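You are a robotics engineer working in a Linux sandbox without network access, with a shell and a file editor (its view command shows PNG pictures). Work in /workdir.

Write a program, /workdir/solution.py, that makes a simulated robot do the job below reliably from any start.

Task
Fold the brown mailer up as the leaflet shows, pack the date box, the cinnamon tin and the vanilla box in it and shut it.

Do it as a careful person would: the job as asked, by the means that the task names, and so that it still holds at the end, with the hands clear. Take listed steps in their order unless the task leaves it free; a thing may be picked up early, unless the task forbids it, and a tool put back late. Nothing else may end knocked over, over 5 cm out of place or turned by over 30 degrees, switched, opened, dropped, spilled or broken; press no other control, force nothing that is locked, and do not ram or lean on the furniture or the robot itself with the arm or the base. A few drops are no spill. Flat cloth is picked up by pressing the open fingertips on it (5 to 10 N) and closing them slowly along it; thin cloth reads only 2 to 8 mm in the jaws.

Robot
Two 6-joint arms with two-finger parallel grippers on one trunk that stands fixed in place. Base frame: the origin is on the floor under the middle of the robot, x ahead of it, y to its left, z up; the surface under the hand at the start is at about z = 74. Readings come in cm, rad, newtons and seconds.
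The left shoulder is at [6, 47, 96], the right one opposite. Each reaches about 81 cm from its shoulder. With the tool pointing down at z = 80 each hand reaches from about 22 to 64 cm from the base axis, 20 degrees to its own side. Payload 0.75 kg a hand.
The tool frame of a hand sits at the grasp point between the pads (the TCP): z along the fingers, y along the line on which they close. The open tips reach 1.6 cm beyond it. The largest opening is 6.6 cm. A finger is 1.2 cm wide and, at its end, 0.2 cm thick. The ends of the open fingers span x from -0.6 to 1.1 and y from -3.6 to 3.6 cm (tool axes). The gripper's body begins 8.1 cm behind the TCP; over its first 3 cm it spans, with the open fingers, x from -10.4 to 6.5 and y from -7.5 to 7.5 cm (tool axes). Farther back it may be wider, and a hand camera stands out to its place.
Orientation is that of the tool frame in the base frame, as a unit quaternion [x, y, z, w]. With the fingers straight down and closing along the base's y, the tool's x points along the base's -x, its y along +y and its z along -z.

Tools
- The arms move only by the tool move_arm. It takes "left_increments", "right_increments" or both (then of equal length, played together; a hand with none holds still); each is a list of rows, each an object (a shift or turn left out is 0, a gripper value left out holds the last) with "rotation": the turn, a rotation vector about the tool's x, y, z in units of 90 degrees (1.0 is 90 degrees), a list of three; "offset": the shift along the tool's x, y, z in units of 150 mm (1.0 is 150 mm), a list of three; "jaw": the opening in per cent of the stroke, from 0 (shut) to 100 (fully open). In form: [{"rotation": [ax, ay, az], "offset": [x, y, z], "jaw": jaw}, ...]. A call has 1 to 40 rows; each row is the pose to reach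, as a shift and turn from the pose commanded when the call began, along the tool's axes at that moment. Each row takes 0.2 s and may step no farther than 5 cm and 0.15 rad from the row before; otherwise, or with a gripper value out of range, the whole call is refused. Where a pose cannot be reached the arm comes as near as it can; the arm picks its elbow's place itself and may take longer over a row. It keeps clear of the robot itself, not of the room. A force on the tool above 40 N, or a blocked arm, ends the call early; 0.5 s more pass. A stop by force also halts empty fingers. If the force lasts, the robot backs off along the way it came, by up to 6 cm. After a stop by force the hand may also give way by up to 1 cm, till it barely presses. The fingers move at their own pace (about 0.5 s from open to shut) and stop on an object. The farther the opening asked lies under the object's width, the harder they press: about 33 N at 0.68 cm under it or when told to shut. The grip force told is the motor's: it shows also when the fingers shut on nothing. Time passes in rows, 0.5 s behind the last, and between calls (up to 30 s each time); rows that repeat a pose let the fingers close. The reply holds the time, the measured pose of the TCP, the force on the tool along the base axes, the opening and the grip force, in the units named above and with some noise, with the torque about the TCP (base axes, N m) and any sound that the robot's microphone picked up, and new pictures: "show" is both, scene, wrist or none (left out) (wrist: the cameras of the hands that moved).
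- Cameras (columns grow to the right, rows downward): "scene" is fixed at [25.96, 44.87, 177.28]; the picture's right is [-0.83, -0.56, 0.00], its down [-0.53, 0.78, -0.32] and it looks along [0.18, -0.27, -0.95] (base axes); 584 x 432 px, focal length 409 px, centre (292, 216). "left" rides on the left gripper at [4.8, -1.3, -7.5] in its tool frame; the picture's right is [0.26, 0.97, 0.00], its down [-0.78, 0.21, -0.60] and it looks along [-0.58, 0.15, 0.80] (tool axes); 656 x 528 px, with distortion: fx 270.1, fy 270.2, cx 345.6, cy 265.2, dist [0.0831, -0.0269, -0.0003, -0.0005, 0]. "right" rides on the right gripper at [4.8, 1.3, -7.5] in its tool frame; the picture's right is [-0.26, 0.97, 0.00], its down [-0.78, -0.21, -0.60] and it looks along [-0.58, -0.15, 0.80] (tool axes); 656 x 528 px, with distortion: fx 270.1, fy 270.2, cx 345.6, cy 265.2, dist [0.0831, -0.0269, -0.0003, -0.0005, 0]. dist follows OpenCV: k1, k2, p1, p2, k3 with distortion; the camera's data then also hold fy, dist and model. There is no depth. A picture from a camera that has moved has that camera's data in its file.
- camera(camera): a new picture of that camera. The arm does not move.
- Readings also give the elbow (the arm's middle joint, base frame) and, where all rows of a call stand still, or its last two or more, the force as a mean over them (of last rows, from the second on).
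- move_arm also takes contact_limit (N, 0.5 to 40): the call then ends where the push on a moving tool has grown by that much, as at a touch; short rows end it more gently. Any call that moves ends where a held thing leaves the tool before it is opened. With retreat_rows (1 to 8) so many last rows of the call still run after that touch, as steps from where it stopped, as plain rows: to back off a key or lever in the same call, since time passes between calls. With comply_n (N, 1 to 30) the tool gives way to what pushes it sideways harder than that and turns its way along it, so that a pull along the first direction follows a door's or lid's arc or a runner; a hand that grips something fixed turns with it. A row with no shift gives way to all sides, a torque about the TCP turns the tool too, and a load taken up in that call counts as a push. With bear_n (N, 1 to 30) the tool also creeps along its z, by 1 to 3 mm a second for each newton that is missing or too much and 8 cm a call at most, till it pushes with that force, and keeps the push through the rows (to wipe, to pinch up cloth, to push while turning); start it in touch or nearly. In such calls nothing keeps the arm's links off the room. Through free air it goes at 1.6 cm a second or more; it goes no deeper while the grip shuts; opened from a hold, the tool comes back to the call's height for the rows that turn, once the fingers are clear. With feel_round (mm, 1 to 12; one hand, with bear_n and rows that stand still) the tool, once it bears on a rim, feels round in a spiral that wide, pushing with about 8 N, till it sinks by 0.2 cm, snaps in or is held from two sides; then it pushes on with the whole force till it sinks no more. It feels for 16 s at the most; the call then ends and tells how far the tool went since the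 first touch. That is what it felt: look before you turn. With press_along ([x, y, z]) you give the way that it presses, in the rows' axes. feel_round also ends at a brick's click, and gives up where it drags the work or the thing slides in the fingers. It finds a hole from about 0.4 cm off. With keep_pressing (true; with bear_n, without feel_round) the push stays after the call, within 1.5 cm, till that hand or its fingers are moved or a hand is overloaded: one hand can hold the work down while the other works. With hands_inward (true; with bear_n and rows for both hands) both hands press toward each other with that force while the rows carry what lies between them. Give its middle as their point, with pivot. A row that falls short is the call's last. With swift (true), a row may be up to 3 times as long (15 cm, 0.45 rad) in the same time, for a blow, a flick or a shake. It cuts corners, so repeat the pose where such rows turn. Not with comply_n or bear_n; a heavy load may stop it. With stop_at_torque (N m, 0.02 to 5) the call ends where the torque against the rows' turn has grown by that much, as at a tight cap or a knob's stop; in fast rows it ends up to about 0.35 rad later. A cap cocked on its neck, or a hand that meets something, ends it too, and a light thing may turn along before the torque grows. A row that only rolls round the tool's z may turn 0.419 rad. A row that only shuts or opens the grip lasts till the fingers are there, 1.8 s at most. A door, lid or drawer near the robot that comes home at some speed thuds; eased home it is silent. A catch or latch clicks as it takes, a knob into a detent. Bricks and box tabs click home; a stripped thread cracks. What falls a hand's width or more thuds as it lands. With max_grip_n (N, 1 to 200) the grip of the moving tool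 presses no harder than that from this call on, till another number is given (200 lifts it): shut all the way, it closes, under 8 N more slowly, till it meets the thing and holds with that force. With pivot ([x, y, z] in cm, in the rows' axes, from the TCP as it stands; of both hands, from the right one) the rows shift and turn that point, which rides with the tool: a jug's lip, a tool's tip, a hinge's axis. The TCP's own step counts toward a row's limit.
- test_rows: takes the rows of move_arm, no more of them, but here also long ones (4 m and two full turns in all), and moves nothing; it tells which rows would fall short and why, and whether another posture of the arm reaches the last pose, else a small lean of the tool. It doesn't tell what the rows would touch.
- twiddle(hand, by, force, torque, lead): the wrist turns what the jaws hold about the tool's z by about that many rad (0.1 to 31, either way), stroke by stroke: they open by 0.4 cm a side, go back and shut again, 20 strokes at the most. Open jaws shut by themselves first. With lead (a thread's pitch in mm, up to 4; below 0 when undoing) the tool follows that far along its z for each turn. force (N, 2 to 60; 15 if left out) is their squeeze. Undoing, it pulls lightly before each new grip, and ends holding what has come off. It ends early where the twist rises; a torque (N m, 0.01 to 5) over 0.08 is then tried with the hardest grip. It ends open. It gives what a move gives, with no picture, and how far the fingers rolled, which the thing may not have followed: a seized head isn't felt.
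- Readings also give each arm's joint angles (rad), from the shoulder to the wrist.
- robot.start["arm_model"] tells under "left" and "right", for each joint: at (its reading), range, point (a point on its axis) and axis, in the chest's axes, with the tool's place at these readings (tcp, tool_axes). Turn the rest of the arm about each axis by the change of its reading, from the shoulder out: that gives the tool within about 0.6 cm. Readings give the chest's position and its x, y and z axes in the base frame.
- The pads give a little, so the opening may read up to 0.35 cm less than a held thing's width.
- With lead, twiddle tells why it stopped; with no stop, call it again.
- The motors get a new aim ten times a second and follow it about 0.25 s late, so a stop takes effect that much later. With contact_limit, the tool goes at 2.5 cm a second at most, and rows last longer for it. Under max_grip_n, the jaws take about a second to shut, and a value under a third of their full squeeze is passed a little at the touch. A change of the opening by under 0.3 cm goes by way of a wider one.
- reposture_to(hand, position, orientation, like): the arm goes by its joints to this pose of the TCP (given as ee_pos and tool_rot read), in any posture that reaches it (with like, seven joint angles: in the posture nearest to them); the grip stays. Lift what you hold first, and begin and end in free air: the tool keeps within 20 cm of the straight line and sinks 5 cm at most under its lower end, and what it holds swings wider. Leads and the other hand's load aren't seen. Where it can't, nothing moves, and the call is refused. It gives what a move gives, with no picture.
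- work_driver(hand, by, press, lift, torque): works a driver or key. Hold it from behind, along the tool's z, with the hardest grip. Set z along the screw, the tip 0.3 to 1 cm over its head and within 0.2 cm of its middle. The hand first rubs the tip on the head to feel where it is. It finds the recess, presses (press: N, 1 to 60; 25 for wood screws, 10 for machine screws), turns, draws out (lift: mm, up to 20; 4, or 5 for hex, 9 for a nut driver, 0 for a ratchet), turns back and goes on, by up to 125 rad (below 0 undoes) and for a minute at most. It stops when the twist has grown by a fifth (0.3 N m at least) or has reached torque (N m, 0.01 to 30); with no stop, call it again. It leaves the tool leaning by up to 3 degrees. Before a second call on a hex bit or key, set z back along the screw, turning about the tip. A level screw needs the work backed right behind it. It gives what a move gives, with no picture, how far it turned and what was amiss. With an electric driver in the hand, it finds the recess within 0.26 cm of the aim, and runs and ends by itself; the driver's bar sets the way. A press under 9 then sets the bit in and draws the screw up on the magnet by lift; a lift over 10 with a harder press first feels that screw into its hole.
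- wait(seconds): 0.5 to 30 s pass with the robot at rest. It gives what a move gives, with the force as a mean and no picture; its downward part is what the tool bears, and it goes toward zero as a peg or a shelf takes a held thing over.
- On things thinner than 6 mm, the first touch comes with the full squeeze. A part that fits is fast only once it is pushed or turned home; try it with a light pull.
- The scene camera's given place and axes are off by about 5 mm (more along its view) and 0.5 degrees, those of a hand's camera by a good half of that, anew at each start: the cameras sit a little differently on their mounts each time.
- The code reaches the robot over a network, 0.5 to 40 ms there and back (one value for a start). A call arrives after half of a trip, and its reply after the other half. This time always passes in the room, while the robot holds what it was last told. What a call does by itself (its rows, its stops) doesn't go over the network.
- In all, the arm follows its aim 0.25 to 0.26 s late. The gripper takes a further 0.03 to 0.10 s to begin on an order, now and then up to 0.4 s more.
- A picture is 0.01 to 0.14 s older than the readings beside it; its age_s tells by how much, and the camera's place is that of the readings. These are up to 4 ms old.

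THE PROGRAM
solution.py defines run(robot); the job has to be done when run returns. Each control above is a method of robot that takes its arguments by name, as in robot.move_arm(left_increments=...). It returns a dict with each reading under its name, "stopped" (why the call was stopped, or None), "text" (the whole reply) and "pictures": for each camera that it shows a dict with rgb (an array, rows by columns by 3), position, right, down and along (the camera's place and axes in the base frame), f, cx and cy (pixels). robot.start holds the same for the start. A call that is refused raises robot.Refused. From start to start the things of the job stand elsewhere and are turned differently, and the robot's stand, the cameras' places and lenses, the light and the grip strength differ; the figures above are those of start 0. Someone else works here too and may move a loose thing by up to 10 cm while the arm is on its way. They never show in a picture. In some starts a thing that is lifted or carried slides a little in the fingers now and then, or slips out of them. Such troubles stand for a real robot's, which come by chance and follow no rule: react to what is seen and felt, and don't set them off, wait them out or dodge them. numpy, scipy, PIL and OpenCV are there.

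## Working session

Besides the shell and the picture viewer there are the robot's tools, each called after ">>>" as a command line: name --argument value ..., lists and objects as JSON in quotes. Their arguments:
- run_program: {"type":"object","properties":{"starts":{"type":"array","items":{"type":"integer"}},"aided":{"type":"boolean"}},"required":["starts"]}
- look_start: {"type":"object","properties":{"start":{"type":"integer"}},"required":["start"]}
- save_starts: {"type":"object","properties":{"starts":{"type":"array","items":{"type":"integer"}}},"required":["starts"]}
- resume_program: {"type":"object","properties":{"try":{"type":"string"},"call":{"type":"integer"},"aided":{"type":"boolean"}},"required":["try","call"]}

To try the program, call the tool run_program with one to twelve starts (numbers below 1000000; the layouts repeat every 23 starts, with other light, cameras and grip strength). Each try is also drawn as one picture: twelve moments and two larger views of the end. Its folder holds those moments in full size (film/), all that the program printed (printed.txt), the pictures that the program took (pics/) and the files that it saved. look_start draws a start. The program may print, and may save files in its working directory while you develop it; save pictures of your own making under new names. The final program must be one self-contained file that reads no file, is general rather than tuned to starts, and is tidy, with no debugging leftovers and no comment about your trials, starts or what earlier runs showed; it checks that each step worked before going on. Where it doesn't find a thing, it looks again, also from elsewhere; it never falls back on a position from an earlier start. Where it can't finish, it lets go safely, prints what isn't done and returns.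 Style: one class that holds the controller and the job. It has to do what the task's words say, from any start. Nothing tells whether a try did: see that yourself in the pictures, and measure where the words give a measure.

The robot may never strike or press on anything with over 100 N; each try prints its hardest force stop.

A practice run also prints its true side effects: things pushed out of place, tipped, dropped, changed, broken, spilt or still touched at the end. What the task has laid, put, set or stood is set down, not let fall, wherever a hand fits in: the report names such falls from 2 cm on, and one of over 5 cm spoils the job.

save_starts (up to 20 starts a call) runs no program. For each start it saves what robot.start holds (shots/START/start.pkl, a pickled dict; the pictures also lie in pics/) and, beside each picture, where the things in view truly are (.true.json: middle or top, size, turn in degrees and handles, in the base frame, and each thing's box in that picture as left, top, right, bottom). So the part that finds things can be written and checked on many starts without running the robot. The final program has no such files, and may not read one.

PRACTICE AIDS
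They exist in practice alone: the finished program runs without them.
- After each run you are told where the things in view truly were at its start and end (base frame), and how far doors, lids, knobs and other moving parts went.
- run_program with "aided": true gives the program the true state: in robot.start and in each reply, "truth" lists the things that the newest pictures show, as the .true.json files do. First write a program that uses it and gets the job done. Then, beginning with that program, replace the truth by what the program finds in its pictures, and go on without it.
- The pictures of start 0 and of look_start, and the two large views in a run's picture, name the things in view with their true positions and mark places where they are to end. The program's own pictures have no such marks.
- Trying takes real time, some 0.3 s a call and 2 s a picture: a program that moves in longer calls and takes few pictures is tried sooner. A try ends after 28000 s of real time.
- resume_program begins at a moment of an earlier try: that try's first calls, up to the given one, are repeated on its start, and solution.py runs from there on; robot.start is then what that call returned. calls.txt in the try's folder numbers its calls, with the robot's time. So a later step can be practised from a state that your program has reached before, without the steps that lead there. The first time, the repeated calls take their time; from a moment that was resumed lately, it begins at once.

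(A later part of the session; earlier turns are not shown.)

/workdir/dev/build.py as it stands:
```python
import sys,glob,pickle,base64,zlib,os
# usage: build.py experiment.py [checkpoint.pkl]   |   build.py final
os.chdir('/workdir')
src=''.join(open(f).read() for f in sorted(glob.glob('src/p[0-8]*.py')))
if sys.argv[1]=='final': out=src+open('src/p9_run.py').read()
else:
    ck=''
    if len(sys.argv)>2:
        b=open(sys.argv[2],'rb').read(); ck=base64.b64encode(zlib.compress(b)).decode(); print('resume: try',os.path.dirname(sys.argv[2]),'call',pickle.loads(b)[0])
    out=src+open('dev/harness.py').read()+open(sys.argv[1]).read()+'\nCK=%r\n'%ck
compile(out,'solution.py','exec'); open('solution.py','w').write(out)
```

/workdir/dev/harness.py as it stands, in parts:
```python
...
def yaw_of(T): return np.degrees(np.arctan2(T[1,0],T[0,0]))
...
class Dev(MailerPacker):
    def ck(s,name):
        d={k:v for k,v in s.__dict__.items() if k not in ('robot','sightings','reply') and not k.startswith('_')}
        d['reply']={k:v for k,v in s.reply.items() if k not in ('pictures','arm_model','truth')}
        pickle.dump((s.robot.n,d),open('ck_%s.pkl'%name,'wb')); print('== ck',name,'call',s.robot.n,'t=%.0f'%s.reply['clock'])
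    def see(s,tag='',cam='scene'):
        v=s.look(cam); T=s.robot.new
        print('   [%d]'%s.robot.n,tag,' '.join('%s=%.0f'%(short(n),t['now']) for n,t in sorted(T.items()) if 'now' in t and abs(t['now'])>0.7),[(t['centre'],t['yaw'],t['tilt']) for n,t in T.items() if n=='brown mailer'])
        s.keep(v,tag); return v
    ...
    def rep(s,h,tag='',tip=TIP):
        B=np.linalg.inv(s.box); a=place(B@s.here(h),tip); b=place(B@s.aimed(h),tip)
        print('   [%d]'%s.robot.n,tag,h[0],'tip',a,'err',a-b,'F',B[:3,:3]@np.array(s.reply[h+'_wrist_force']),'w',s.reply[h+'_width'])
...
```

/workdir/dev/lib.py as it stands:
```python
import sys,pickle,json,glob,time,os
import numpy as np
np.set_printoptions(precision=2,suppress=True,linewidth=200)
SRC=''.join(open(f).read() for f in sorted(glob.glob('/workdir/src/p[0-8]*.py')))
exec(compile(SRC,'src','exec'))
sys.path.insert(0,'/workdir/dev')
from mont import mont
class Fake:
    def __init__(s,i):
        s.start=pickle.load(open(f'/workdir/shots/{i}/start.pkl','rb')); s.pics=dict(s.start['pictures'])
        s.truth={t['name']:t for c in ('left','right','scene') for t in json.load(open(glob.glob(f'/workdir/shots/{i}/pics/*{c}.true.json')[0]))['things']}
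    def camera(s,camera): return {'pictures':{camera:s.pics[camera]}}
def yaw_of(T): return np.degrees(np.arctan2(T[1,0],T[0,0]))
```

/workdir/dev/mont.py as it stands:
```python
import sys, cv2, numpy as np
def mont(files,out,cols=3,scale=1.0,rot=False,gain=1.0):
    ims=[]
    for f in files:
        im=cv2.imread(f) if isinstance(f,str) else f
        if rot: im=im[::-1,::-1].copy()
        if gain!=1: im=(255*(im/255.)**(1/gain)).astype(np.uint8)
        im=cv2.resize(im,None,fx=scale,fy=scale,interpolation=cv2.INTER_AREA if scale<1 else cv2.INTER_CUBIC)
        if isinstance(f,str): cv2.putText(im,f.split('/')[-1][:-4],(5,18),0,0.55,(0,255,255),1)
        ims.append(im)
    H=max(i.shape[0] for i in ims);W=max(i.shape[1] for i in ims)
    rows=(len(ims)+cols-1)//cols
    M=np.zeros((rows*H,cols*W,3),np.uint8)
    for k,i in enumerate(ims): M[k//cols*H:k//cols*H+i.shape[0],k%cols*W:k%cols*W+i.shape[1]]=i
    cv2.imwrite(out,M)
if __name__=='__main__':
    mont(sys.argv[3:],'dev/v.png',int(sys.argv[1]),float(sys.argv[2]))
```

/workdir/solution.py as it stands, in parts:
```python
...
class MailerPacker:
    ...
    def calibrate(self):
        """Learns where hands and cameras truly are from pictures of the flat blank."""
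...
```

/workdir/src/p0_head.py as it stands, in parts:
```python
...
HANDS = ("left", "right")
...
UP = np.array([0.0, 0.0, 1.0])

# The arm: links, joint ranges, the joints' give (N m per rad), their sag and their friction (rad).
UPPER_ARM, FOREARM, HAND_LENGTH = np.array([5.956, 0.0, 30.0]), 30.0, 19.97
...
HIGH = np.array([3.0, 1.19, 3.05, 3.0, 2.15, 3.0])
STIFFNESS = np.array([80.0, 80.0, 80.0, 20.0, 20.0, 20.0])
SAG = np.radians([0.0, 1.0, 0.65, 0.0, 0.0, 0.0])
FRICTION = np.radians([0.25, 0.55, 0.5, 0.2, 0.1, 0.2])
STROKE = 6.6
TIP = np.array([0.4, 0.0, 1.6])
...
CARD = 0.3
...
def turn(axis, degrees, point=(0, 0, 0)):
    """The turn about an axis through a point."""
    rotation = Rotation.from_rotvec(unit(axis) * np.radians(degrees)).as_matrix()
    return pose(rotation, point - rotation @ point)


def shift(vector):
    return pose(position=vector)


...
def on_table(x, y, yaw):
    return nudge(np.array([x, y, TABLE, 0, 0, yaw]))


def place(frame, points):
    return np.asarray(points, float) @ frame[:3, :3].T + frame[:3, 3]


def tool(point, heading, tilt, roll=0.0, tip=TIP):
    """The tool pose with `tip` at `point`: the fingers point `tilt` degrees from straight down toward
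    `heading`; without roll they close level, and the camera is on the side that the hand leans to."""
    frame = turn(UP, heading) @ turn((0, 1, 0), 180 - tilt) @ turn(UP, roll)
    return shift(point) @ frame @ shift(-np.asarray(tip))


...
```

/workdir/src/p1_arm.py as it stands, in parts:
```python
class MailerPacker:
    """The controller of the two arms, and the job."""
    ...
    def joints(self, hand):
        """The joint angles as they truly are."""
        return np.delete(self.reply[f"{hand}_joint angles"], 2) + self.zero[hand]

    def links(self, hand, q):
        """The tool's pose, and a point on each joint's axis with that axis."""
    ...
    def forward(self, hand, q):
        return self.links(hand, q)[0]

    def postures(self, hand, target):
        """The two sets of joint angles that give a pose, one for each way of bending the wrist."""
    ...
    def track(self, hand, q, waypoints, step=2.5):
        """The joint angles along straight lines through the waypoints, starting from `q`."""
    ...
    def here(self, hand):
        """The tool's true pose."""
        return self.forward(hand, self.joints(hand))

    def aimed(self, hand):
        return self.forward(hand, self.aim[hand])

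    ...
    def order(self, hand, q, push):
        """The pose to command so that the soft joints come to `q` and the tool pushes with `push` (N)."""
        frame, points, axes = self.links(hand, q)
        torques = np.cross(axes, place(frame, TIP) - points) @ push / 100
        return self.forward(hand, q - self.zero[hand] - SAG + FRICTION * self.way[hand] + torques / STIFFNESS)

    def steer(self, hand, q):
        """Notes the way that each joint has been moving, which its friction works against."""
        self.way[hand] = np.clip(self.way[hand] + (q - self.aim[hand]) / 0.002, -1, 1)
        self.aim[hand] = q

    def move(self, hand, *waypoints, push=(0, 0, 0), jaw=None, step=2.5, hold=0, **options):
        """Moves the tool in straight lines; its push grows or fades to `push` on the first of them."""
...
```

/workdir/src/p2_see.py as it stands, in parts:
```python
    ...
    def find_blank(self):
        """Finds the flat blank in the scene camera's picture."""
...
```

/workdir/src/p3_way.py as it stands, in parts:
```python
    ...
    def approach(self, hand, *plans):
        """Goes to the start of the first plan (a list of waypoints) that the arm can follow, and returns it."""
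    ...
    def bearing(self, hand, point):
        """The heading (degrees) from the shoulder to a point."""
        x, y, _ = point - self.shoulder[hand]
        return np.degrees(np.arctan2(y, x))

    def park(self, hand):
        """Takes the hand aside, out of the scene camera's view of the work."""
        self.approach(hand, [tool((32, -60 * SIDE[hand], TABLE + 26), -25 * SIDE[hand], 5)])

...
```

>>> run_program --starts '[0,1]' --aided true

```text
start 0: the program ran to its end; ended at 77 s after 67 calls; force stops 1, the hardest at 41 N; side effects: none; picture: runs/011_start0/film.png
truly, at the start (base frame, cm): brown mailer middle [35.3, 30.4, 74.1], turned -91.0 degrees; date box middle [36.7, -4.6, 76.4], turned -166.0 degrees; brown mailer inside top [35.7, 30.4, 74.3], turned -91.0 degrees; cinnamon tin middle [39.3, -12.7, 76.4], turned -162.0 degrees; vanilla box middle [41.6, -20.0, 76.4], turned -159.0 degrees; brown mailer right outer wall middle [35.2, 16.4, 74.1], turned to 0.0 degrees (shut 90.0, open 0.0); goods board middle [39.1, -12.2, 74.8], turned -162.0 degrees; brown mailer right front ear middle [25.5, 17.8, 74.1], turned to -0.0 degrees (shut 90.0, open 0.0); brown mailer right wall top middle [35.1, 12.4, 74.1], turned to 0.0 degrees (shut 90.0, open 0.0); brown mailer front wall middle [25.6, 30.5, 74.1], turned to 0.0 degrees (shut 90.0, open 0.0); brown mailer right back ear middle [44.8, 17.5, 74.1], turned to 0.0 degrees (shut 90.0, open 0.0); brown mailer back wall middle [45.2, 30.3, 74.1], turned to -0.0 degrees (shut 90.0, open 0.0); brown mailer right inner wall middle [35.1, 8.5, 74.1], turned to 0.0 degrees (shut 90.0, open 0.0); brown mailer right lid wing middle [54.6, 18.2, 74.1], turned to 0.0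 degrees (shut 90.0, open 0.0); brown mailer left outer wall middle [35.5, 44.4, 74.1], turned to 0.0 degrees (shut 90.0, open 0.0); brown mailer lid middle [54.8, 30.1, 74.1], turned to -0.0 degrees (shut 90.0, open 0.0)
truly, at the end (base frame, cm): brown mailer middle [35.3, 30.4, 74.1], turned -91.0 degrees; date box middle [36.7, -4.6, 76.4], turned -166.0 degrees; brown mailer inside top [35.7, 30.4, 74.3], turned -91.0 degrees; cinnamon tin middle [39.3, -12.7, 76.4], turned -162.0 degrees; vanilla box middle [41.6, -20.0, 76.4], turned -159.0 degrees; brown mailer back wall middle [45.1, 30.3, 74.2], turned to 0.0 degrees (shut 90.0, open 0.0); brown mailer front wall middle [25.5, 30.5, 74.2], turned to 0.0 degrees (shut 90.0, open 0.0); brown mailer right outer wall middle [35.1, 16.4, 74.2], turned to 0.0 degrees (shut 90.0, open 0.0); brown mailer left outer wall middle [35.5, 44.4, 74.2], turned to 0.0 degrees (shut 90.0, open 0.0); brown mailer right back ear middle [44.8, 17.5, 74.2], turned to 0.0 degrees (shut 90.0, open 0.0); brown mailer left back ear middle [45.1, 43.0, 74.2], turned to 0.0 degrees (shut 90.0, open 0.0); brown mailer right front ear middle [25.5, 17.7, 74.2], turned to 0.0 degrees (shut 90.0, open 0.0); brown mailer left front ear middle [25.8, 43.2, 74.2], turned to 0.0 degrees (shut 90.0, open 0.0); brown mailer right wall top middle [35.1, 12.4, 74.2], turned to -0.0 degrees (shut 90.0, open 0.0); brown mailer left wall top middle [35.5, 48.4, 74.2], turned to -0.0 degrees (shut 90.0, open 0.0); brown mailer lid middle [54.7, 30.2, 74.2], turned to -0.0 degrees (shut 90.0, open 0.0)
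truly, parts that move: brown mailer right outer wall turns from 90 (shut) to 0 (open) degrees: 0 at the start, 0 to 0 on the way, 0 at the end; brown mailer right front ear turns from 90 (shut) to 0 (open) degrees: -0 at the start, -0 to -0 on the way, 0 at the end; brown mailer right wall top turns from 90 (shut) to 0 (open) degrees: 0 at the start, 0 to 0 on the way, -0 at the end; brown mailer front wall turns from 90 (shut) to 0 (open) degrees: 0 at the start, 0 to 0 on the way, 0 at the end; brown mailer right back ear turns from 90 (shut) to 0 (open) degrees: 0 at the start, 0 to 0 on the way, 0 at the end; brown mailer back wall turns from 90 (shut) to 0 (open) degrees: -0 at the start, -0 to -0 on the way, 0 at the end; brown mailer right inner wall turns from 90 (shut) to 0 (open) degrees: 0 at the start, 0 to 0 on the way, 0 at the end; brown mailer right lid wing turns from 90 (shut) to 0 (open) degrees: 0 at the start, 0 to 0 on the way, 0 at the end
cal 0.374871466270011 15 [317, 198, 210, 135, 158, 173, 168, 245, 204, 231, 186, 160, 220, 185, 231] cpu 8.846836012
left [-1.    0.18 -0.36  1.63  0.7   0.1 ] [-0.29  0.21  0.34] [0.12 0.17 0.24]
right [ 2.05  0.14 -0.02 -3.61 -2.79  2.29] [ 0.12 -0.29 -0.45] [-0.35 -0.12 -0.04]
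[-0.13  0.12  0.08 -0.   -0.   -0.  ] [35.43 30.59 74.  ] -90.13146382799424
   [54]   [([35.3, 30.4, 74.1], -91.0, 0)]
== ck cal call 54 t=60
   [55]  l tip [0.04 0.06 6.49] err [0.04 0.06 0.19] F [-0.1 -0.1  1.4] w 6.61
   [56]  l tip [-0.02  0.12  1.38] err [-0.02  0.12  0.08] F [ 0.5 -0.2  0.5] w 6.61
   [57]  l tip [-0.02  0.11  0.67] err [-0.02  0.11  0.07] F [ 0.  -1.2  1. ] w 6.61
   [58] 0 l tip [-0.04  0.07  0.33] err [-0.04  0.07  0.03] F [-0.6 -0.9  3. ] w 6.61
   [59] 2 l tip [-0.    0.05  0.33] err [-0.    0.05  0.03] F [ 0.4 -0.1 10.3] w 6.61
   [60] 4 l tip [-0.    0.05  0.33] err [-0.    0.05  0.03] F [ 0.5  1.5 14.3] w 6.61
   [61] 8 l tip [-0.    0.05  0.26] err [-0.    0.05 -0.04] F [ 0.8  1.  25.3] w 6.61
   [62] STOPPED stopped in row 3 (left hand): the force on the tool passed its limit at 41 N (the readings are from after the stop); the commanded pose is now the measured one
   [62] 12 l tip [-0.    0.1   0.33] err [0. 0. 0.] F [ 0.1 -1.8  5. ] w 6.61
   [63] 16 l tip [-0.03  0.06  0.28] err [-0.03  0.06 -0.02] F [-2.7   1.39 33.6 ] w 6.61
   [64] 8 l tip [-0.01  0.05  0.28] err [-0.01  0.05 -0.02] F [-2.  -0.7 18. ] w 6.61
   [65] 4 l tip [-0.04 -0.01  0.28] err [-0.04 -0.01 -0.02] F [0.2 0.5 3.3] w 6.61
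   [66] 0 l tip [ 0.14 -0.    0.45] err [ 0.14 -0.    0.15] F [-0.1  0.5 -2.2] w 6.61
   [67]  l tip [0.34 0.48 5.9 ] err [0.34 0.48 0.6 ] F [-0.1  0.3 -1.5] w 6.61

start 1: the program ran to its end; ended at 82 s after 69 calls; force stops 2, the hardest at 42 N; side effects: none; picture: runs/011_start1/film.png
truly, at the start (base frame, cm): brown mailer middle [34.6, 19.7, 74.1], turned -80.0 degrees; date box middle [52.7, -15.7, 76.4], turned 149.0 degrees; brown mailer inside top [35.0, 19.8, 74.3], turned -80.0 degrees; cinnamon tin middle [48.8, -23.3, 76.4], turned 153.0 degrees; vanilla box middle [45.2, -30.1, 76.4], turned 156.0 degrees; brown mailer right inner wall middle [38.5, -1.8, 74.1], turned to 0.0 degrees (shut 90.0, open 0.0); brown mailer right wall top middle [37.8, 2.0, 74.1], turned to 0.0 degrees (shut 90.0, open 0.0); brown mailer right outer wall middle [37.1, 6.0, 74.1], turned to -0.0 degrees (shut 90.0, open 0.0); brown mailer front wall middle [25.0, 18.0, 74.1], turned to 0.0 degrees (shut 90.0, open 0.0); brown mailer right front ear middle [27.4, 5.4, 74.1], turned to -0.0 degrees (shut 90.0, open 0.0); goods board middle [49.0, -22.8, 74.8], turned 152.0 degrees; brown mailer back wall middle [44.2, 21.5, 74.1], turned to -0.0 degrees (shut 90.0, open 0.0); brown mailer right back ear middle [46.4, 8.9, 74.1], turned to 0.0 degrees (shut 90.0, open 0.0); brown mailer left front ear middle [22.8, 30.5, 74.1], turned to -0.0 degrees (shut 90.0, open 0.0); brown mailer left outer wall middle [32.1, 33.5, 74.1], turned to 0.0 degrees (shut 90.0, open 0.0); brown mailer left back ear middle [41.8, 34.0, 74.1], turned to 0.0 degrees (shut 90.0, open 0.0)
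truly, at the end (base frame, cm): brown mailer middle [34.6, 19.7, 74.1], turned -80.0 degrees; date box middle [52.7, -15.7, 76.4], turned 149.0 degrees; brown mailer inside top [35.0, 19.8, 74.3], turned -80.0 degrees; cinnamon tin middle [48.8, -23.3, 76.4], turned 153.0 degrees; vanilla box middle [45.2, -30.1, 76.4], turned 156.0 degrees; brown mailer back wall middle [44.2, 21.5, 74.2], turned to 0.0 degrees (shut 90.0, open 0.0); brown mailer front wall middle [25.0, 18.0, 74.2], turned to 0.0 degrees (shut 90.0, open 0.0); brown mailer right outer wall middle [37.1, 6.0, 74.2], turned to 0.0 degrees (shut 90.0, open 0.0); brown mailer right back ear middle [46.4, 8.9, 74.2], turned to 0.0 degrees (shut 90.0, open 0.0); brown mailer left outer wall middle [32.1, 33.5, 74.2], turned to 0.0 degrees (shut 90.0, open 0.0); brown mailer right front ear middle [27.4, 5.4, 74.2], turned to 0.0 degrees (shut 90.0, open 0.0); brown mailer left back ear middle [41.8, 34.0, 74.2], turned to 0.0 degrees (shut 90.0, open 0.0); brown mailer right wall top middle [37.8, 2.0, 74.2], turned to -0.0 degrees (shut 90.0, open 0.0); brown mailer left front ear middle [22.8, 30.5, 74.2], turned to 0.0 degrees (shut 90.0, open 0.0); brown mailer lid middle [53.7, 23.2, 74.2], turned to -0.0 degrees (shut 90.0, open 0.0); brown mailer left wall top middle [31.3, 37.4, 74.2], turned to -0.0 degrees (shut 90.0, open 0.0)
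truly, parts that move: brown mailer right inner wall turns from 90 (shut) to 0 (open) degrees: 0 at the start, 0 to 0 on the way, 0 at the end; brown mailer right wall top turns from 90 (shut) to 0 (open) degrees: 0 at the start, 0 to 0 on the way, -0 at the end; brown mailer right outer wall turns from 90 (shut) to 0 (open) degrees: -0 at the start, -0 to -0 on the way, 0 at the end; brown mailer front wall turns from 90 (shut) to 0 (open) degrees: 0 at the start, 0 to 0 on the way, 0 at the end; brown mailer right front ear turns from 90 (shut) to 0 (open) degrees: -0 at the start, -0 to -0 on the way, 0 at the end; brown mailer back wall turns from 90 (shut) to 0 (open) degrees: -0 at the start, -0 to -0 on the way, 0 at the end; brown mailer right back ear turns from 90 (shut) to 0 (open) degrees: 0 at the start, 0 to 0 on the way, 0 at the end; brown mailer left front ear turns from 90 (shut) to 0 (open) degrees: -0 at the start, -0 to -0 on the way, 0 at the end
cal 0.6382128754626983 15 [287, 172, 211, 151, 171, 172, 183, 208, 209, 215, 146, 177, 212, 160, 201] cpu 9.208190939
left [-0.24 -0.14  0.23 -0.38  1.2  -2.15] [ 0.2  -0.05 -0.12] [ 0.17 -0.08 -0.09]
right [ 0.56  0.4  -0.42 -0.71  0.14 -3.85] [-0.35 -0.2  -0.37] [-0.17 -0.27 -0.  ]
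[-0.05  0.32 -0.38 -0.01 -0.   -0.  ] [34.13 19.93 74.  ] -79.14890785517981
   [55]   [([34.6, 19.7, 74.1], -80.0, 0)]
== ck cal call 55 t=63
   [57]  l tip [ 0.2  -0.04  6.53] err [ 0.2  -0.04  0.23] F [-2.3  -1.39  0.2 ] w 6.59
   [58]  l tip [0.16 0.04 1.5 ] err [0.16 0.04 0.2 ] F [ 0.18 -0.14  0.8 ] w 6.59
   [59]  l tip [0.2  0.07 0.86] err [0.2  0.07 0.26] F [0.88 0.34 1.5 ] w 6.59
   [60] 0 l tip [0.16 0.04 0.43] err [0.16 0.04 0.13] F [0.09 0.49 1.1 ] w 6.59
   [61] 2 l tip [ 0.07 -0.02  0.35] err [ 0.07 -0.02  0.05] F [-1.28  0.24 10.9 ] w 6.59
   [62] 4 l tip [ 0.07 -0.02  0.35] err [ 0.07 -0.02  0.05] F [-1.09  1.23 14.7 ] w 6.59
   [63] 8 l tip [ 0.07 -0.02  0.27] err [ 0.07 -0.02 -0.03] F [-1.37  2.4  30.1 ] w 6.59
   [64] STOPPED stopped in row 3 (left hand): the force on the tool passed its limit at 41 N (the readings are from after the stop); the commanded pose is now the measured one
   [64] 12 l tip [ 0.1  -0.06  0.35] err [0. 0. 0.] F [ 0.06 -0.73  4.6 ] w 6.59
   [65] STOPPED stopped in row 4 (left hand): the force on the tool passed its limit at 42 N (the readings are from after the stop); the commanded pose is now the measured one
   [65] 16 l tip [ 0.1  -0.07  0.33] err [0. 0. 0.] F [-2.01 -0.94  4.4 ] w 6.59
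   [66] 8 l tip [ 0.11 -0.01  0.33] err [ 0.11 -0.01  0.03] F [ 1.44 -0.48 19.1 ] w 6.58
   [67] 4 l tip [ 0.11 -0.01  0.33] err [ 0.11 -0.01  0.03] F [ 1.01 -1.11  8.3 ] w 6.58
   [68] 0 l tip [0.07 0.01 0.43] err [0.07 0.01 0.13] F [-0.78 -0.36 -0.5 ] w 6.59
   [69]  l tip [0.67 0.41 5.93] err [0.67 0.41 0.63] F [-0.69  0.64 -1.9 ] w 6.59
```

```bash
cd /workdir; cat > dev/t2.py <<'E'
exec(open('/workdir/dev/lib.py').read())
for run,i in (('011_start0',0),('011_start1',1)):
    m=MailerPacker(Fake(i)); h='left'
    for sent,q,W in pickle.load(open(f'runs/{run}/press.pkl','rb'))[:4]:
        qc=min(m.postures(h,sent),key=lambda x:np.abs(x-q).sum()); T,P,A=m.links(h,q)
        tau=np.cross(A,T[:3,3]-P)@W[:3]/100+A@W[3:]; print(np.degrees(qc-q),tau)
    (S,F),lag=pickle.load(open(f'runs/{run}/cal.pkl','rb'))
    for h in HANDS:
        D=[]
        for hh,aim,q,way,W in lag:
            if hh==h:
                T,P,A=m.links(h,q); D.append((q-aim+SAG-FRICTION*way,way,np.cross(A,T[:3,3]-P)@W[:3]/100+A@W[3:]))
        D=np.array(D)
        X=np.array([np.linalg.lstsq(np.c_[np.ones(len(D)),-D[:,1,j]],np.degrees(D[:,0,j]),rcond=None)[0] for j in range(6)])
        print(h,len(D),'sag',X[:,0],'fric',X[:,1],'rms',np.std(np.degrees(D[:,0])-X[:,0]+X[:,1]*D[:,1],0))
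        print('    torque/way',np.array([np.linalg.lstsq(np.c_[np.ones(len(D)),-D[:,1,j]],D[:,2,j],rcond=None)[0] for j in range(6)]).T.tolist().__repr__()[:0],np.array([np.linalg.lstsq(np.c_[np.ones(len(D)),-D[:,1,j]],D[:,2,j],rcond=None)[0] for j in range(6)]).T.ravel())
E
python3 dev/t2.py
```

```text
[ 0.32 -0.36 -0.23 -0.06  0.1   0.21] [-0.09 -0.77  0.03 -0.02  0.26  0.06]
[ 0.2   0.12 -0.    0.06  0.07  0.21] [ 0.16 -3.44 -1.66 -0.13  0.06 -0.02]
[0.2  0.6  0.23 0.06 0.05 0.21] [-0.1  -5.22 -3.1  -0.28 -0.36 -0.  ]
[0.2  1.45 0.69 0.06 0.12 0.21] [-0.   -8.75 -4.62 -0.17 -0.16  0.06]
left 8 sag [-0.06  0.55  0.5   0.11  0.06 -0.25] fric [0.26 0.32 0.49 0.33 0.05 0.46] rms [0.11 0.16 0.13 0.27 0.17 0.38]
    torque/way  [-0.03  0.04  0.14  0.03  0.05  0.    0.    0.03  0.8  -0.02 -0.35  0.01]
right 9 sag [ 0.18  1.31  0.34 -0.    0.17 -0.1 ] fric [0.08 0.56 0.21 0.14 0.12 0.27] rms [0.08 0.4  0.5  0.21 0.36 0.14]
    torque/way  [ 0.21 -0.22 -0.23  0.07 -0.18 -0.01  0.04 -0.27  0.87  0.05 -0.05  0.04]
[ 0.21 -0.4   0.13  0.06 -0.31  0.23] [-0.13 -0.49 -0.35 -0.06 -0.06 -0.01]
[ 0.21  0.16  0.17  0.06 -0.16  0.23] [-0.39 -4.08 -1.66 -0.11  0.23  0.02]
[ 0.21  0.72  0.44  0.06 -0.19  0.23] [-0.64 -5.77 -2.74 -0.27  0.04 -0.01]
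[ 0.21  1.72  0.98  0.06 -0.12  0.23] [ -1.09 -11.86  -5.8   -0.18   0.04  -0.  ]
left 8 sag [ 0.    0.63  0.54 -0.09  0.07  0.11] fric [0.29 0.38 0.53 0.12 0.19 0.38] rms [0.13 0.24 0.14 0.22 0.17 0.17]
    torque/way  [-0.06  0.04  0.05  0.06  0.04  0.    0.14  0.04  0.79  0.02 -0.31  0.03]
right 8 sag [ 0.21  1.2   0.56  0.04  0.05 -0.04] fric [-0.01  0.71  0.5   0.04  0.15  0.33] rms [0.2  0.4  0.22 0.17 0.17 0.36]
    torque/way  [ 0.13  0.33  0.12  0.01  0.2  -0.02 -0.08 -0.19  1.05  0.03 -0.63  0.02]
```

```bash
cd /workdir; python3 - <<'E'
s=open('src/p0_head.py').read()
s=s.replace('''# The arm: links, joint ranges, the joints' give (N m per rad), their sag and their friction (rad).''','''# The arm: links, joint ranges, stiffness (N m per rad) and friction (rad); sag and further friction
# grow with the lever (cm) that the hand's weight has on a joint.''')
s=s.replace('''STIFFNESS = np.array([80.0, 80.0, 80.0, 20.0, 20.0, 20.0])
SAG = np.radians([0.0, 1.0, 0.65, 0.0, 0.0, 0.0])
FRICTION = np.radians([0.25, 0.55, 0.5, 0.2, 0.1, 0.2])''','''STIFFNESS = np.array([260.0, 260.0, 260.0, 60.0, 60.0, 60.0])
FRICTION = np.radians([0.22, 0.12, 0.26, 0.15, 0.08, 0.25])
SAG_PER_LEVER, FRICTION_PER_LEVER = np.radians(0.021), np.radians(0.008)''')
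open('src/p0_head.py','w').write(s)
s=open('src/p1_arm.py').read()
s=s.replace('''        return self.forward(hand, q - self.zero[hand] - SAG + FRICTION * self.way[hand] + torques / STIFFNESS)''','''        levers = np.cross(axes, place(frame, (0, 0, -12)) - points) @ -UP
        lag = SAG_PER_LEVER * levers - (FRICTION + FRICTION_PER_LEVER * np.abs(levers)) * self.way[hand]
        return self.forward(hand, q - self.zero[hand] - lag + torques / STIFFNESS)''')
open('src/p1_arm.py','w').write(s)
E
cat > src/p5_fold.py <<'E'
    # ---------------------------------------------------------------------------------------- folding

    def press_plans(self, hand, spot, least_tilt=0):
        """Ways to set the open fingertips on a spot of the mailer, the most upright first."""
        point = place(self.box, spot)
        return [[tool(point + height * UP, self.bearing(hand, point) + swerve, tilt) for height in (5, 1, 0)]
                for tilt in range(least_tilt, 46, 5) for swerve in (0, 15, -15)]

    def hold(self, hand, spot, least_tilt=0, force=14):
        """Holds the mailer down with the open fingertips."""
        plan = self.approach(hand, *self.press_plans(hand, spot, least_tilt))
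        self.move(hand, *plan[1:], jaw=STROKE)
        self.move(hand, push=-force * UP, hold=1)

    def lift(self, hand, height=6):
        self.move(hand)
        self.move(hand, shift(height * UP) @ self.aimed(hand))

    def drag(self, goal):
        """Slides the mailer to a pose by pressing on its floor."""
        start = self.box
        self.hold("left", (0, 0, CARD), force=8)
        self.move("left", goal @ np.linalg.inv(start) @ self.aimed("left"), push=-8 * UP, step=1.5)
        self.box = goal
        self.lift("left")

    def plough_plan(self, crease, length, angle, tilt, roll):
        """Waypoints that lift a flat panel by its edge. `crease` has its x pointing from the edge to it."""
        tip = TIP - (0, np.sign(roll) * (STROKE / 2 + 0.1), 0)
        spots = [(-length - 1.4, 0, 4), (-length - 1.4, 0, 0.8), (-length - 1.4, 0, 0), (-length + 0.4, 0, 0)]
        spots += [place(turn((0, 1, 0), part), (-length + 0.4, 0, 0)) for part in np.linspace(0, angle, 9)[1:]]
        return [crease @ tool(spot, 0, tilt, roll, tip) for spot in spots]

E
cat > dev/e2.py <<'E'
def experiment(m):
    m.drag(on_table(33,20,-np.pi/2)); m.rep('left'); m.park('left'); m.find_blank(); print(m.box[:2,3],yaw_of(m.box)); m.see()
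    m.hold('right',(14,0,CARD),20); m.rep('right')
    m.ck('held')
    C=m.box@shift((-9.17,20.7,0)); tip=TIP+(0,3.4,0)
    P=m.approach('left',m.plough_plan(C,6.48,60,35,-90))
    m.move('left',*P[1:3]); m.rep('left','land',tip)
    m.move('left',P[3],step=0.6); m.rep('left','in',tip)
    m.move('left',*P[4:7],step=0.6); m.rep('left','up',tip); m.see()
    m.move('left',*P[7:],step=1); m.rep('left','up',tip); m.see()
    m.move('left',C@shift((-4,0,1))@np.linalg.inv(C)@P[-1]); m.see(); m.see('','left')
    m.ck('wing')
E
python3 dev/build.py dev/e2.py runs/011_start1/ck_cal.pkl
```

```text
resume: try runs/011_start1 call 55
```

>>> resume_program --try "runs/011_start1" --call 55 --aided true

```text
start 1: the program ran to its end; ended at 91 s after 25 calls; force stops 0; side effects: kit box right side is still touched; picture: runs/012_start1/film.png
truly, at the start (base frame, cm): brown mailer middle [34.6, 19.7, 74.1], turned -80.0 degrees; date box middle [52.7, -15.7, 76.4], turned 149.0 degrees; brown mailer inside top [35.0, 19.8, 74.3], turned -80.0 degrees; cinnamon tin middle [48.8, -23.3, 76.4], turned 153.0 degrees; vanilla box middle [45.2, -30.1, 76.4], turned 156.0 degrees; brown mailer right inner wall middle [38.5, -1.8, 74.1], turned to 0.0 degrees (shut 90.0, open 0.0); brown mailer right wall top middle [37.8, 2.0, 74.1], turned to 0.0 degrees (shut 90.0, open 0.0); brown mailer right outer wall middle [37.1, 6.0, 74.1], turned to -0.0 degrees (shut 90.0, open 0.0); brown mailer front wall middle [25.0, 18.0, 74.1], turned to 0.0 degrees (shut 90.0, open 0.0); brown mailer right front ear middle [27.4, 5.4, 74.1], turned to -0.0 degrees (shut 90.0, open 0.0); goods board middle [49.0, -22.8, 74.8], turned 152.0 degrees; brown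 mailer back wall middle [44.2, 21.5, 74.1], turned to -0.0 degrees (shut 90.0, open 0.0); brown mailer right back ear middle [46.4, 8.9, 74.1], turned to 0.0 degrees (shut 90.0, open 0.0); brown mailer left front ear middle [22.8, 30.5, 74.1], turned to -0.0 degrees (shut 90.0, open 0.0); brown mailer left outer wall middle [32.1, 33.5, 74.1], turned to 0.0 degrees (shut 90.0, open 0.0); brown mailer left back ear middle [41.8, 34.0, 74.1], turned to 0.0 degrees (shut 90.0, open 0.0)
truly, at the end (base frame, cm): brown mailer middle [34.3, 20.0, 74.1], turned -80.0 degrees; date box middle [52.7, -15.7, 76.4], turned 149.0 degrees; brown mailer inside top [34.7, 20.0, 74.3], turned -80.0 degrees; cinnamon tin middle [48.8, -23.3, 76.4], turned 153.0 degrees; vanilla box middle [45.2, -30.1, 76.4], turned 156.0 degrees; brown mailer right outer wall middle [36.7, 6.2, 74.1], turned to -0.0 degrees (shut 90.0, open 0.0); brown mailer right wall top middle [37.3, 2.2, 74.1], turned to 0.4 degrees (shut 90.0, open 0.0); brown mailer right inner wall middle [38.0, -1.6, 74.2], turned to -0.0 degrees (shut 90.0, open 0.0); brown mailer right front ear middle [26.9, 5.7, 74.2], turned to 0.0 degrees (shut 90.0, open 0.0); brown mailer left lid wing middle [51.4, 35.1, 74.2], turned to -0.0 degrees (shut 90.0, open 0.0); brown mailer right back ear middle [46.0, 9.0, 74.1], turned to 0.0 degrees (shut 90.0, open 0.0); brown mailer left back ear middle [41.6, 34.2, 74.2], turned to 0.0 degrees (shut 90.0, open 0.0); brown mailer front wall middle [24.6, 18.3, 74.2], turned to 0.1 degrees (shut 90.0, open 0.0); brown mailer lid middle [53.4, 23.3, 74.2], turned to -0.0 degrees (shut 90.0, open 0.0); brown mailer back wall middle [43.9, 21.6, 74.2], turned to 0.0 degrees (shut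 90.0, open 0.0); brown mailer tuck flap middle [62.6, 24.9, 74.2], turned to -0.0 degrees (shut 90.0, open 0.0)
truly, parts that move: brown mailer right inner wall turns from 90 (shut) to 0 (open) degrees: 0 at the start, 0 to 0 on the way, -0 at the end; brown mailer right wall top turns from 90 (shut) to 0 (open) degrees: 0 at the start, 0 to 0.4 on the way, 0.4 at the end; brown mailer right outer wall turns from 90 (shut) to 0 (open) degrees: -0 at the start, -0 to -0 on the way, -0 at the end; brown mailer front wall turns from 90 (shut) to 0 (open) degrees: 0 at the start, 0 to 0.1 on the way, 0.1 at the end; brown mailer right front ear turns from 90 (shut) to 0 (open) degrees: -0 at the start, -0 to -0 on the way, 0 at the end; brown mailer back wall turns from 90 (shut) to 0 (open) degrees: -0 at the start, -0 to -0 on the way, 0 at the end; brown mailer right back ear turns from 90 (shut) to 0 (open) degrees: 0 at the start, 0 to 0 on the way, 0 at the end; brown mailer left front ear turns from 90 (shut) to 0 (open) degrees: -0 at the start, -0 to -0 on the way, 0 at the end
   [62]  l tip [-0.1  -0.09  6.05] err [-0.1  -0.09 -0.25] F [-0.8 -0.6 -1.7] w 6.61
[33.75 20.1 ] -79.91467261437509
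   [66]   [([34.2, 19.9, 74.2], -80.0, 0)]
   [70]  r tip [13.76 -0.55  0.32] err [-0.24 -0.55  0.02] F [ 0.41 -1.7  18.5 ] w 6.62
== ck held call 70 t=83
   [72] land l tip [-17.04  20.7    0.06] err [0.01 0.   0.06] F [-1.32 -3.42  3.  ] w 6.61
   [73] in l tip [-16.08  20.92   0.08] err [-0.83  0.22  0.08] F [-1.86 -3.02  0.5 ] w 6.61
   [74] up l tip [-15.    20.56   1.92] err [-0.22 -0.14 -0.4 ] F [-0.12 -0.08 -1.6 ] w 6.61
   [75]   [([34.3, 20.0, 74.1], -80.0, 0)]
   [76] up l tip [-12.22  20.6    4.87] err [-0.01 -0.1  -0.4 ] F [-0.01 -0.61 -1.9 ] w 6.61
   [77]   [([34.3, 20.0, 74.1], -80.0, 0)]
   [79]   [([34.3, 20.0, 74.1], -80.0, 0)]
   [80]   [([34.3, 20.0, 74.1], -80.0, 0)]
== ck wing call 80 t=91
```

```bash
cd /workdir; cat > dev/e3.py <<'E'
def experiment(m):
    h='left'; P=[]
    def log(): P.append((m.sent[h],m.joints(h)-m.zero[h],np.r_[m.reply[h+'_wrist_force'],m.reply[h+'_wrist_torque']],m.way[h].copy()))
    for f,tilt,d in ((4,0,(0,4,0)),(16,0,(0,-4,0)),(10,35,(4,0,0)),(10,35,(-4,0,0))):
        m.hold(h,(0,0,CARD),tilt,force=f); log(); m.rep(h,'hold')
        T=m.aimed(h)
        for k in (0.1,0.2,0.3,0.5,1): m.move(h,shift(k*np.array(d))@T,push=-f*UP,step=1,hold=1); log()
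        m.rep(h,str((f,tilt,d))); m.lift(h); m.park(h); b=m.box; m.find_blank(); print('     moved',(m.box-b)[:2,3],yaw_of(m.box))
    pickle.dump(P,open('press.pkl','wb'))
E
python3 dev/build.py dev/e3.py runs/011_start1/ck_cal.pkl
```

```text
resume: try runs/011_start1 call 55
```

>>> resume_program --try "runs/011_start1" --call 55

```text
start 1: the program ran to its end; ended at 129 s after 56 calls; force stops 2, the hardest at 40 N; side effects: none; picture: runs/013_start1/film.png
truly, at the start (base frame, cm): brown mailer middle [34.6, 19.7, 74.1], turned -80.0 degrees; date box middle [52.7, -15.7, 76.4], turned 149.0 degrees; brown mailer inside top [35.0, 19.8, 74.3], turned -80.0 degrees; cinnamon tin middle [48.8, -23.3, 76.4], turned 153.0 degrees; vanilla box middle [45.2, -30.1, 76.4], turned 156.0 degrees; brown mailer right inner wall middle [38.5, -1.8, 74.1], turned to 0.0 degrees (shut 90.0, open 0.0); brown mailer right wall top middle [37.8, 2.0, 74.1], turned to 0.0 degrees (shut 90.0, open 0.0); brown mailer right outer wall middle [37.1, 6.0, 74.1], turned to -0.0 degrees (shut 90.0, open 0.0); brown mailer front wall middle [25.0, 18.0, 74.1], turned to 0.0 degrees (shut 90.0, open 0.0); brown mailer right front ear middle [27.4, 5.4, 74.1], turned to -0.0 degrees (shut 90.0, open 0.0); goods board middle [49.0, -22.8, 74.8], turned 152.0 degrees; brown mailer back wall middle [44.2, 21.5, 74.1], turned to -0.0 degrees (shut 90.0, open 0.0); brown mailer right back ear middle [46.4, 8.9, 74.1], turned to 0.0 degrees (shut 90.0, open 0.0); brown mailer left front ear middle [22.8, 30.5, 74.1], turned to -0.0 degrees (shut 90.0, open 0.0); brown mailer left outer wall middle [32.1, 33.5, 74.1], turned to 0.0 degrees (shut 90.0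, open 0.0); brown mailer left back ear middle [41.8, 34.0, 74.1], turned to 0.0 degrees (shut 90.0, open 0.0)
truly, at the end (base frame, cm): brown mailer middle [36.0, 20.1, 74.2], turned -81.0 degrees; date box middle [52.7, -15.7, 76.4], turned 149.0 degrees; brown mailer inside top [36.4, 20.2, 74.3], turned -81.0 degrees; cinnamon tin middle [48.8, -23.3, 76.4], turned 153.0 degrees; vanilla box middle [45.2, -30.1, 76.4], turned 156.0 degrees; brown mailer left inner wall middle [32.5, 41.8, 74.2], turned to 0.0 degrees (shut 90.0, open 0.0); brown mailer left wall top middle [33.1, 37.9, 74.2], turned to 0.0 degrees (shut 90.0, open 0.0); brown mailer left outer wall middle [33.8, 34.0, 74.2], turned to 0.0 degrees (shut 90.0, open 0.0); brown mailer left back ear middle [43.5, 34.3, 74.2], turned to 0.2 degrees (shut 90.0, open 0.0); brown mailer left front ear middle [24.4, 31.2, 74.2], turned to 0.0 degrees (shut 90.0, open 0.0); red napkin middle [65.3, 66.2, 77.5]; brown mailer left lid wing middle [53.3, 35.0, 74.2], turned to 0.1 degrees (shut 90.0, open 0.0)
truly, parts that move: brown mailer right inner wall turns from 90 (shut) to 0 (open) degrees: 0 at the start, 0 to 0 on the way, -0 at the end; brown mailer right wall top turns from 90 (shut) to 0 (open) degrees: 0 at the start, 0 to 0 on the way, 0 at the end; brown mailer right outer wall turns from 90 (shut) to 0 (open) degrees: -0 at the start, -0 to 0.2 on the way, -0 at the end; brown mailer front wall turns from 90 (shut) to 0 (open) degrees: 0 at the start, 0 to 0.2 on the way, 0.2 at the end; brown mailer right front ear turns from 90 (shut) to 0 (open) degrees: -0 at the start, -0 to -0 on the way, 0 at the end; brown mailer back wall turns from 90 (shut) to 0 (open) degrees: -0 at the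 start, -0 to -0 on the way, -0 at the end; brown mailer right back ear turns from 90 (shut) to 0 (open) degrees: 0 at the start, 0 to 0 on the way, 0 at the end; brown mailer left front ear turns from 90 (shut) to 0 (open) degrees: -0 at the start, -0 to -0 on the way, 0 at the end
   [59] hold l tip [-0.07 -0.13  0.34] err [-0.07 -0.13  0.04] F [-0.77  0.76  6.5 ] w 6.58
   [64] (4, 0, (0, 4, 0)) l tip [-3.48  0.44  0.37] err [ 0.45 -0.31  0.07] F [3.74 0.91 3.3 ] w 6.61
     moved [0.06 2.28] -80.80816417403965
   [73] hold l tip [-0.02 -0.18  0.33] err [-0.02 -0.18  0.03] F [-1.68 -0.34 21.3 ] w 6.59
   [77] STOPPED stopped in row 2 (left hand): the force on the tool passed its limit at 40 N (the readings are from after the stop); the commanded pose is now the measured one
   [78] (16, 0, (0, -4, 0)) l tip [ 3.23 -0.21  0.33] err [-0.72  0.43  0.03] F [-9.05 -2.69 17.1 ] w 6.53
     moved [ 0.41 -1.28] -80.05055932095246
   [87] hold l tip [0.22 0.03 0.59] err [0.22 0.03 0.29] F [-5.12 -2.55 20.1 ] w 6.6
   [89] STOPPED stopped in row 2 (left hand): the force on the tool passed its limit at 40 N (the readings are from after the stop); the commanded pose is now the measured one
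   [92] (10, 35, (4, 0, 0)) l tip [1.17 3.22 0.64] err [ 0.48 -0.72  0.34] F [-1.46 -7.16 13.5 ] w 6.6
     moved [ 3.68 -0.68] -80.76696053254257
   [101] hold l tip [0.23 0.09 0.6 ] err [0.23 0.09 0.3 ] F [-3.39 -4.01 18.9 ] w 6.6
   [106] (10, 35, (-4, 0, 0)) l tip [-0.84 -3.21  0.68] err [-0.2   0.74  0.38] F [2.1  5.43 7.2 ] w 6.6
     moved [-2.73  0.09] -80.57903515839907
```

```bash
cd /workdir; cat > dev/t2.py <<'E'
exec(open('/workdir/dev/lib.py').read())
m=MailerPacker(Fake(1)); h='left'; D=[]
for sent,q,W,way in pickle.load(open(f'runs/013_start1/press.pkl','rb')):
    qc=min(m.postures(h,sent),key=lambda x:np.abs(x-q).sum()); T,P,A=m.links(h,q)
    tau=np.cross(A,T[:3,3]-P)@W[:3]/100+A@W[3:]; print(np.degrees(qc-q),-tau,W[:3]); D.append((qc-q,-tau))
D=np.array(D); D=D[np.abs(D[:,0]).max(1)<0.15]
for j in range(6): print(j,np.polyfit(D[:,1,j],D[:,0,j],1)[0]**-1,np.corrcoef(D[:,1,j],D[:,0,j])[0,1])
E
python3 dev/t2.py
```

```text
[ 0.18  0.11 -0.05  0.01 -0.14 -0.  ] [ 0.4   2.54  1.18  0.03 -0.02  0.02] [0.6 0.9 6.5]
[-0.68 -0.97  0.63 -0.04 -0.49 -0.3 ] [-0.22  1.69  1.34 -0.04  0.31 -0.07] [ 0.6 -1.6  3.5]
[-0.82 -1.12  0.74 -0.16 -0.49 -0.15] [-0.57  1.96  2.16 -0.1   0.7  -0.01] [ 1.6 -3.6  3.2]
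[-0.97 -1.16  0.78 -0.27 -0.55 -0.18] [-1.26  2.3   2.69 -0.32  0.92  0.  ] [ 1.2 -5.6  3.5]
[-0.94 -0.98  0.49  0.01 -0.37 -0.55] [-0.78  1.92  2.06 -0.42  0.65 -0.06] [ 1.  -3.9  3.3]
[-0.97 -0.93  0.52 -0.04 -0.37 -0.47] [-0.57  1.87  2.07 -0.21  0.64 -0.04] [ 1.6 -3.5  3.3]
[ 0.08  1.1   0.44 -0.18 -0.18  0.11] [ 0.25  7.84  3.32 -0.04 -0.25  0.04] [-0.6  1.6 21.3]
[ 0.41  1.13 -0.33  0.05 -0.67  0.33] [ 0.22  7.34  0.45 -0.09 -1.87  0.26] [-6.   7.1 24.1]
[ 0.86  1.17 -0.47  0.16 -1.13  0.72] [ 0.68  7.07 -0.69  0.15 -2.49  0.39] [-7.2 10.2 24.9]
[ 1.12  1.27 -0.67  0.22 -1.31  0.76] [ 0.97  7.44 -0.78  0.25 -2.7   0.41] [-7.2 11.3 26.3]
[ 0.  0.  0.  0. -0.  0.] [ 0.03  1.73  0.66 -0.06 -0.13  0.06] [-0.2  0.5  4.8]
[ 1.22  1.28 -0.62  0.41 -0.18  0.22] [ 1.04  5.18 -0.37  0.23 -1.75  0.23] [-4.1  8.5 17.1]
[ 0.12  0.97 -0.16  0.34  0.97 -0.29] [ 0.53  6.64  1.68 -0.12  1.45  0.02] [-3.4  4.6 20.1]
[-0.6   1.3  -0.49  0.73  0.81 -0.92] [-0.89  8.36  0.56 -0.19  1.3  -0.2 ] [-11.2   5.   27.7]
[-0.  0.  0. -0. -0.  0.] [ 0.27  1.17  0.02 -0.02  0.1   0.1 ] [-0.9  1.5  4.1]
[-1.14  1.33 -0.44 -0.46  0.43  0.15] [-1.26  5.28  0.06  0.13  0.7  -0.17] [-8.1  3.3 17.8]
[-1.28  1.39 -0.25  0.33  0.16 -0.29] [-1.24  4.18 -0.18  0.11  0.52 -0.09] [-7.6  2.5 14.1]
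[-1.45  1.4  -0.41  0.11  0.36 -0.24] [-1.88  4.44  0.52  0.15  0.85 -0.1 ] [-7.3  0.2 13.5]
[ 0.29  0.95 -0.03  1.42  0.83 -1.32] [ 0.01  6.87  2.07 -0.17  1.36 -0.1 ] [-4.5  2.7 18.9]
[ 0.32  0.09  0.99 -0.97  0.69  0.64] [ 0.28  4.1   3.84 -0.06  1.76 -0.06] [ 3.9 -2.4  7.3]
[ 0.6   0.14  1.13 -1.15  0.27  0.64] [ 0.73  4.12  4.08 -0.13  1.78 -0.09] [ 5.2 -2.2  7.3]
[ 0.83  0.25  1.09 -0.33  0.25  0.11] [ 0.5   2.52  2.9  -0.09  1.   -0.06] [ 4.6 -2.4  4.6]
[ 1.37  0.2   0.99  1.27  0.43 -1.03] [ 1.15  4.7   4.41 -0.08  2.    0.06] [ 6.  -1.4  8.9]
[ 1.37  0.36  0.83  0.59  0.5  -0.53] [ 1.13  3.77  3.72 -0.12  1.71 -0.04] [ 5.7 -1.2  7.2]
0 58.17041604900126 0.9550740184118678
1 183.88072016733818 0.7985621775840867
2 167.4535423874385 0.9017298339857737
3 2397.774006203446 0.006769039162697609
4 160.7704183302664 0.7906788584691444
5 30.902671910135126 0.5426028279392063
```

```bash
cd /workdir; sed -i 's/STIFFNESS = np.array.*/STIFFNESS = np.array([70.0, 240.0, 240.0, 60.0, 110.0, 50.0])/' src/p0_head.py
cat > src/p5_fold.py <<'E'
    # ---------------------------------------------------------------------------------------- folding

    def press_plans(self, hand, spot, least_tilt=0):
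        """Ways to set the open fingertips on a spot of the mailer, the most upright first."""
        point = place(self.box, spot)
        return [[tool(point + height * UP, self.bearing(hand, point) + swerve, tilt, tip=TIP + (0.5, 0, 0))
                 for height in (5, 1, 0)] for tilt in range(least_tilt, 46, 5) for swerve in (0, 15, -15)]

    def touch_down(self, hand, target, force):
        """Lowers the fingertips on to what lies at `target` and presses on it with a force."""
        self.move(hand, shift(-0.1 * UP) @ target, push=-2 * UP, step=0.4)
        sunk = (self.here(hand) - self.aimed(hand))[2, 3]
        self.steer(hand, self.track(hand, self.aim[hand], [shift(sunk * UP) @ self.aimed(hand)])[-1], False)
        self.move(hand, push=-force * UP, hold=1)

    def hold(self, hand, spot, least_tilt=0, force=14):
        """Holds the mailer down with the open fingertips."""
        plan = self.approach(hand, *self.press_plans(hand, spot, least_tilt))
        self.move(hand, plan[1], jaw=STROKE)
        self.touch_down(hand, plan[2], force)

    def lift(self, hand, height=6):
        self.move(hand)
        self.move(hand, shift(height * UP) @ self.aimed(hand))

    def plough_plan(self, crease, length, angle, tilt, roll):
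        """Waypoints that lift a flat panel by its edge. `crease` has its x pointing from the edge to it."""
        tip = TIP - (0, np.sign(roll) * (STROKE / 2 + 0.1), 0)
        spots = [(-length - 1.2, 0, 4), (-length - 1.2, 0, 0.8), (-length - 1.2, 0, 0), (-length + 0.1, 0, 0)]
        spots += [place(turn((0, 1, 0), part), (-length + 0.1, 0, 0)) for part in np.linspace(0, angle, 9)[1:]]
        return [crease @ tool(spot, 0, tilt, roll, tip) for spot in spots]

E
python3 - <<'E'
s=open('src/p1_arm.py').read()
s=s.replace('''    def steer(self, hand, q):
        """Notes the way that each joint has been moving, which its friction works against."""
        self.way[hand] = np.clip(self.way[hand] + (q - self.aim[hand]) / 0.002, -1, 1)
''','''    def steer(self, hand, q, moving=True):
        """Notes the way that each joint has been moving, which its friction works against."""
        self.way[hand] = np.clip(self.way[hand] + moving * (q - self.aim[hand]) / 0.002, -1, 1)
''')
open('src/p1_arm.py','w').write(s)
E
cat > dev/e2.py <<'E'
def experiment(m):
    m.hold('right',(14,0,CARD),20); m.rep('right')
    m.ck('held')
    C=m.box@shift((-9.17,20.7,0)); tip=TIP+(0,3.4,0); h='left'
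    P=m.approach(h,m.plough_plan(C,6.48,60,35,-90)); e=C[:3,0]
    m.move(h,P[1]); m.touch_down(h,P[2],1); m.rep(h,'land',tip)
    dz=shift((m.aimed(h)-P[2])[2,3]*UP); P=[dz@p for p in P]
    m.move(h,P[3],step=0.4,push=5*e-UP,hold=1); m.rep(h,'in',tip)
    m.move(h,*P[4:7],step=0.6,push=4*e); m.rep(h,'up',tip); m.see()
    m.move(h,*P[7:],step=1,push=2*e); m.rep(h,'up',tip); m.see()
    m.move(h,shift(-4*e+UP)@P[-1]); m.see(); m.see('','left')
    m.ck('wing')
E
python3 dev/build.py dev/e2.py runs/011_start1/ck_cal.pkl
```

```text
resume: try runs/011_start1 call 55
```

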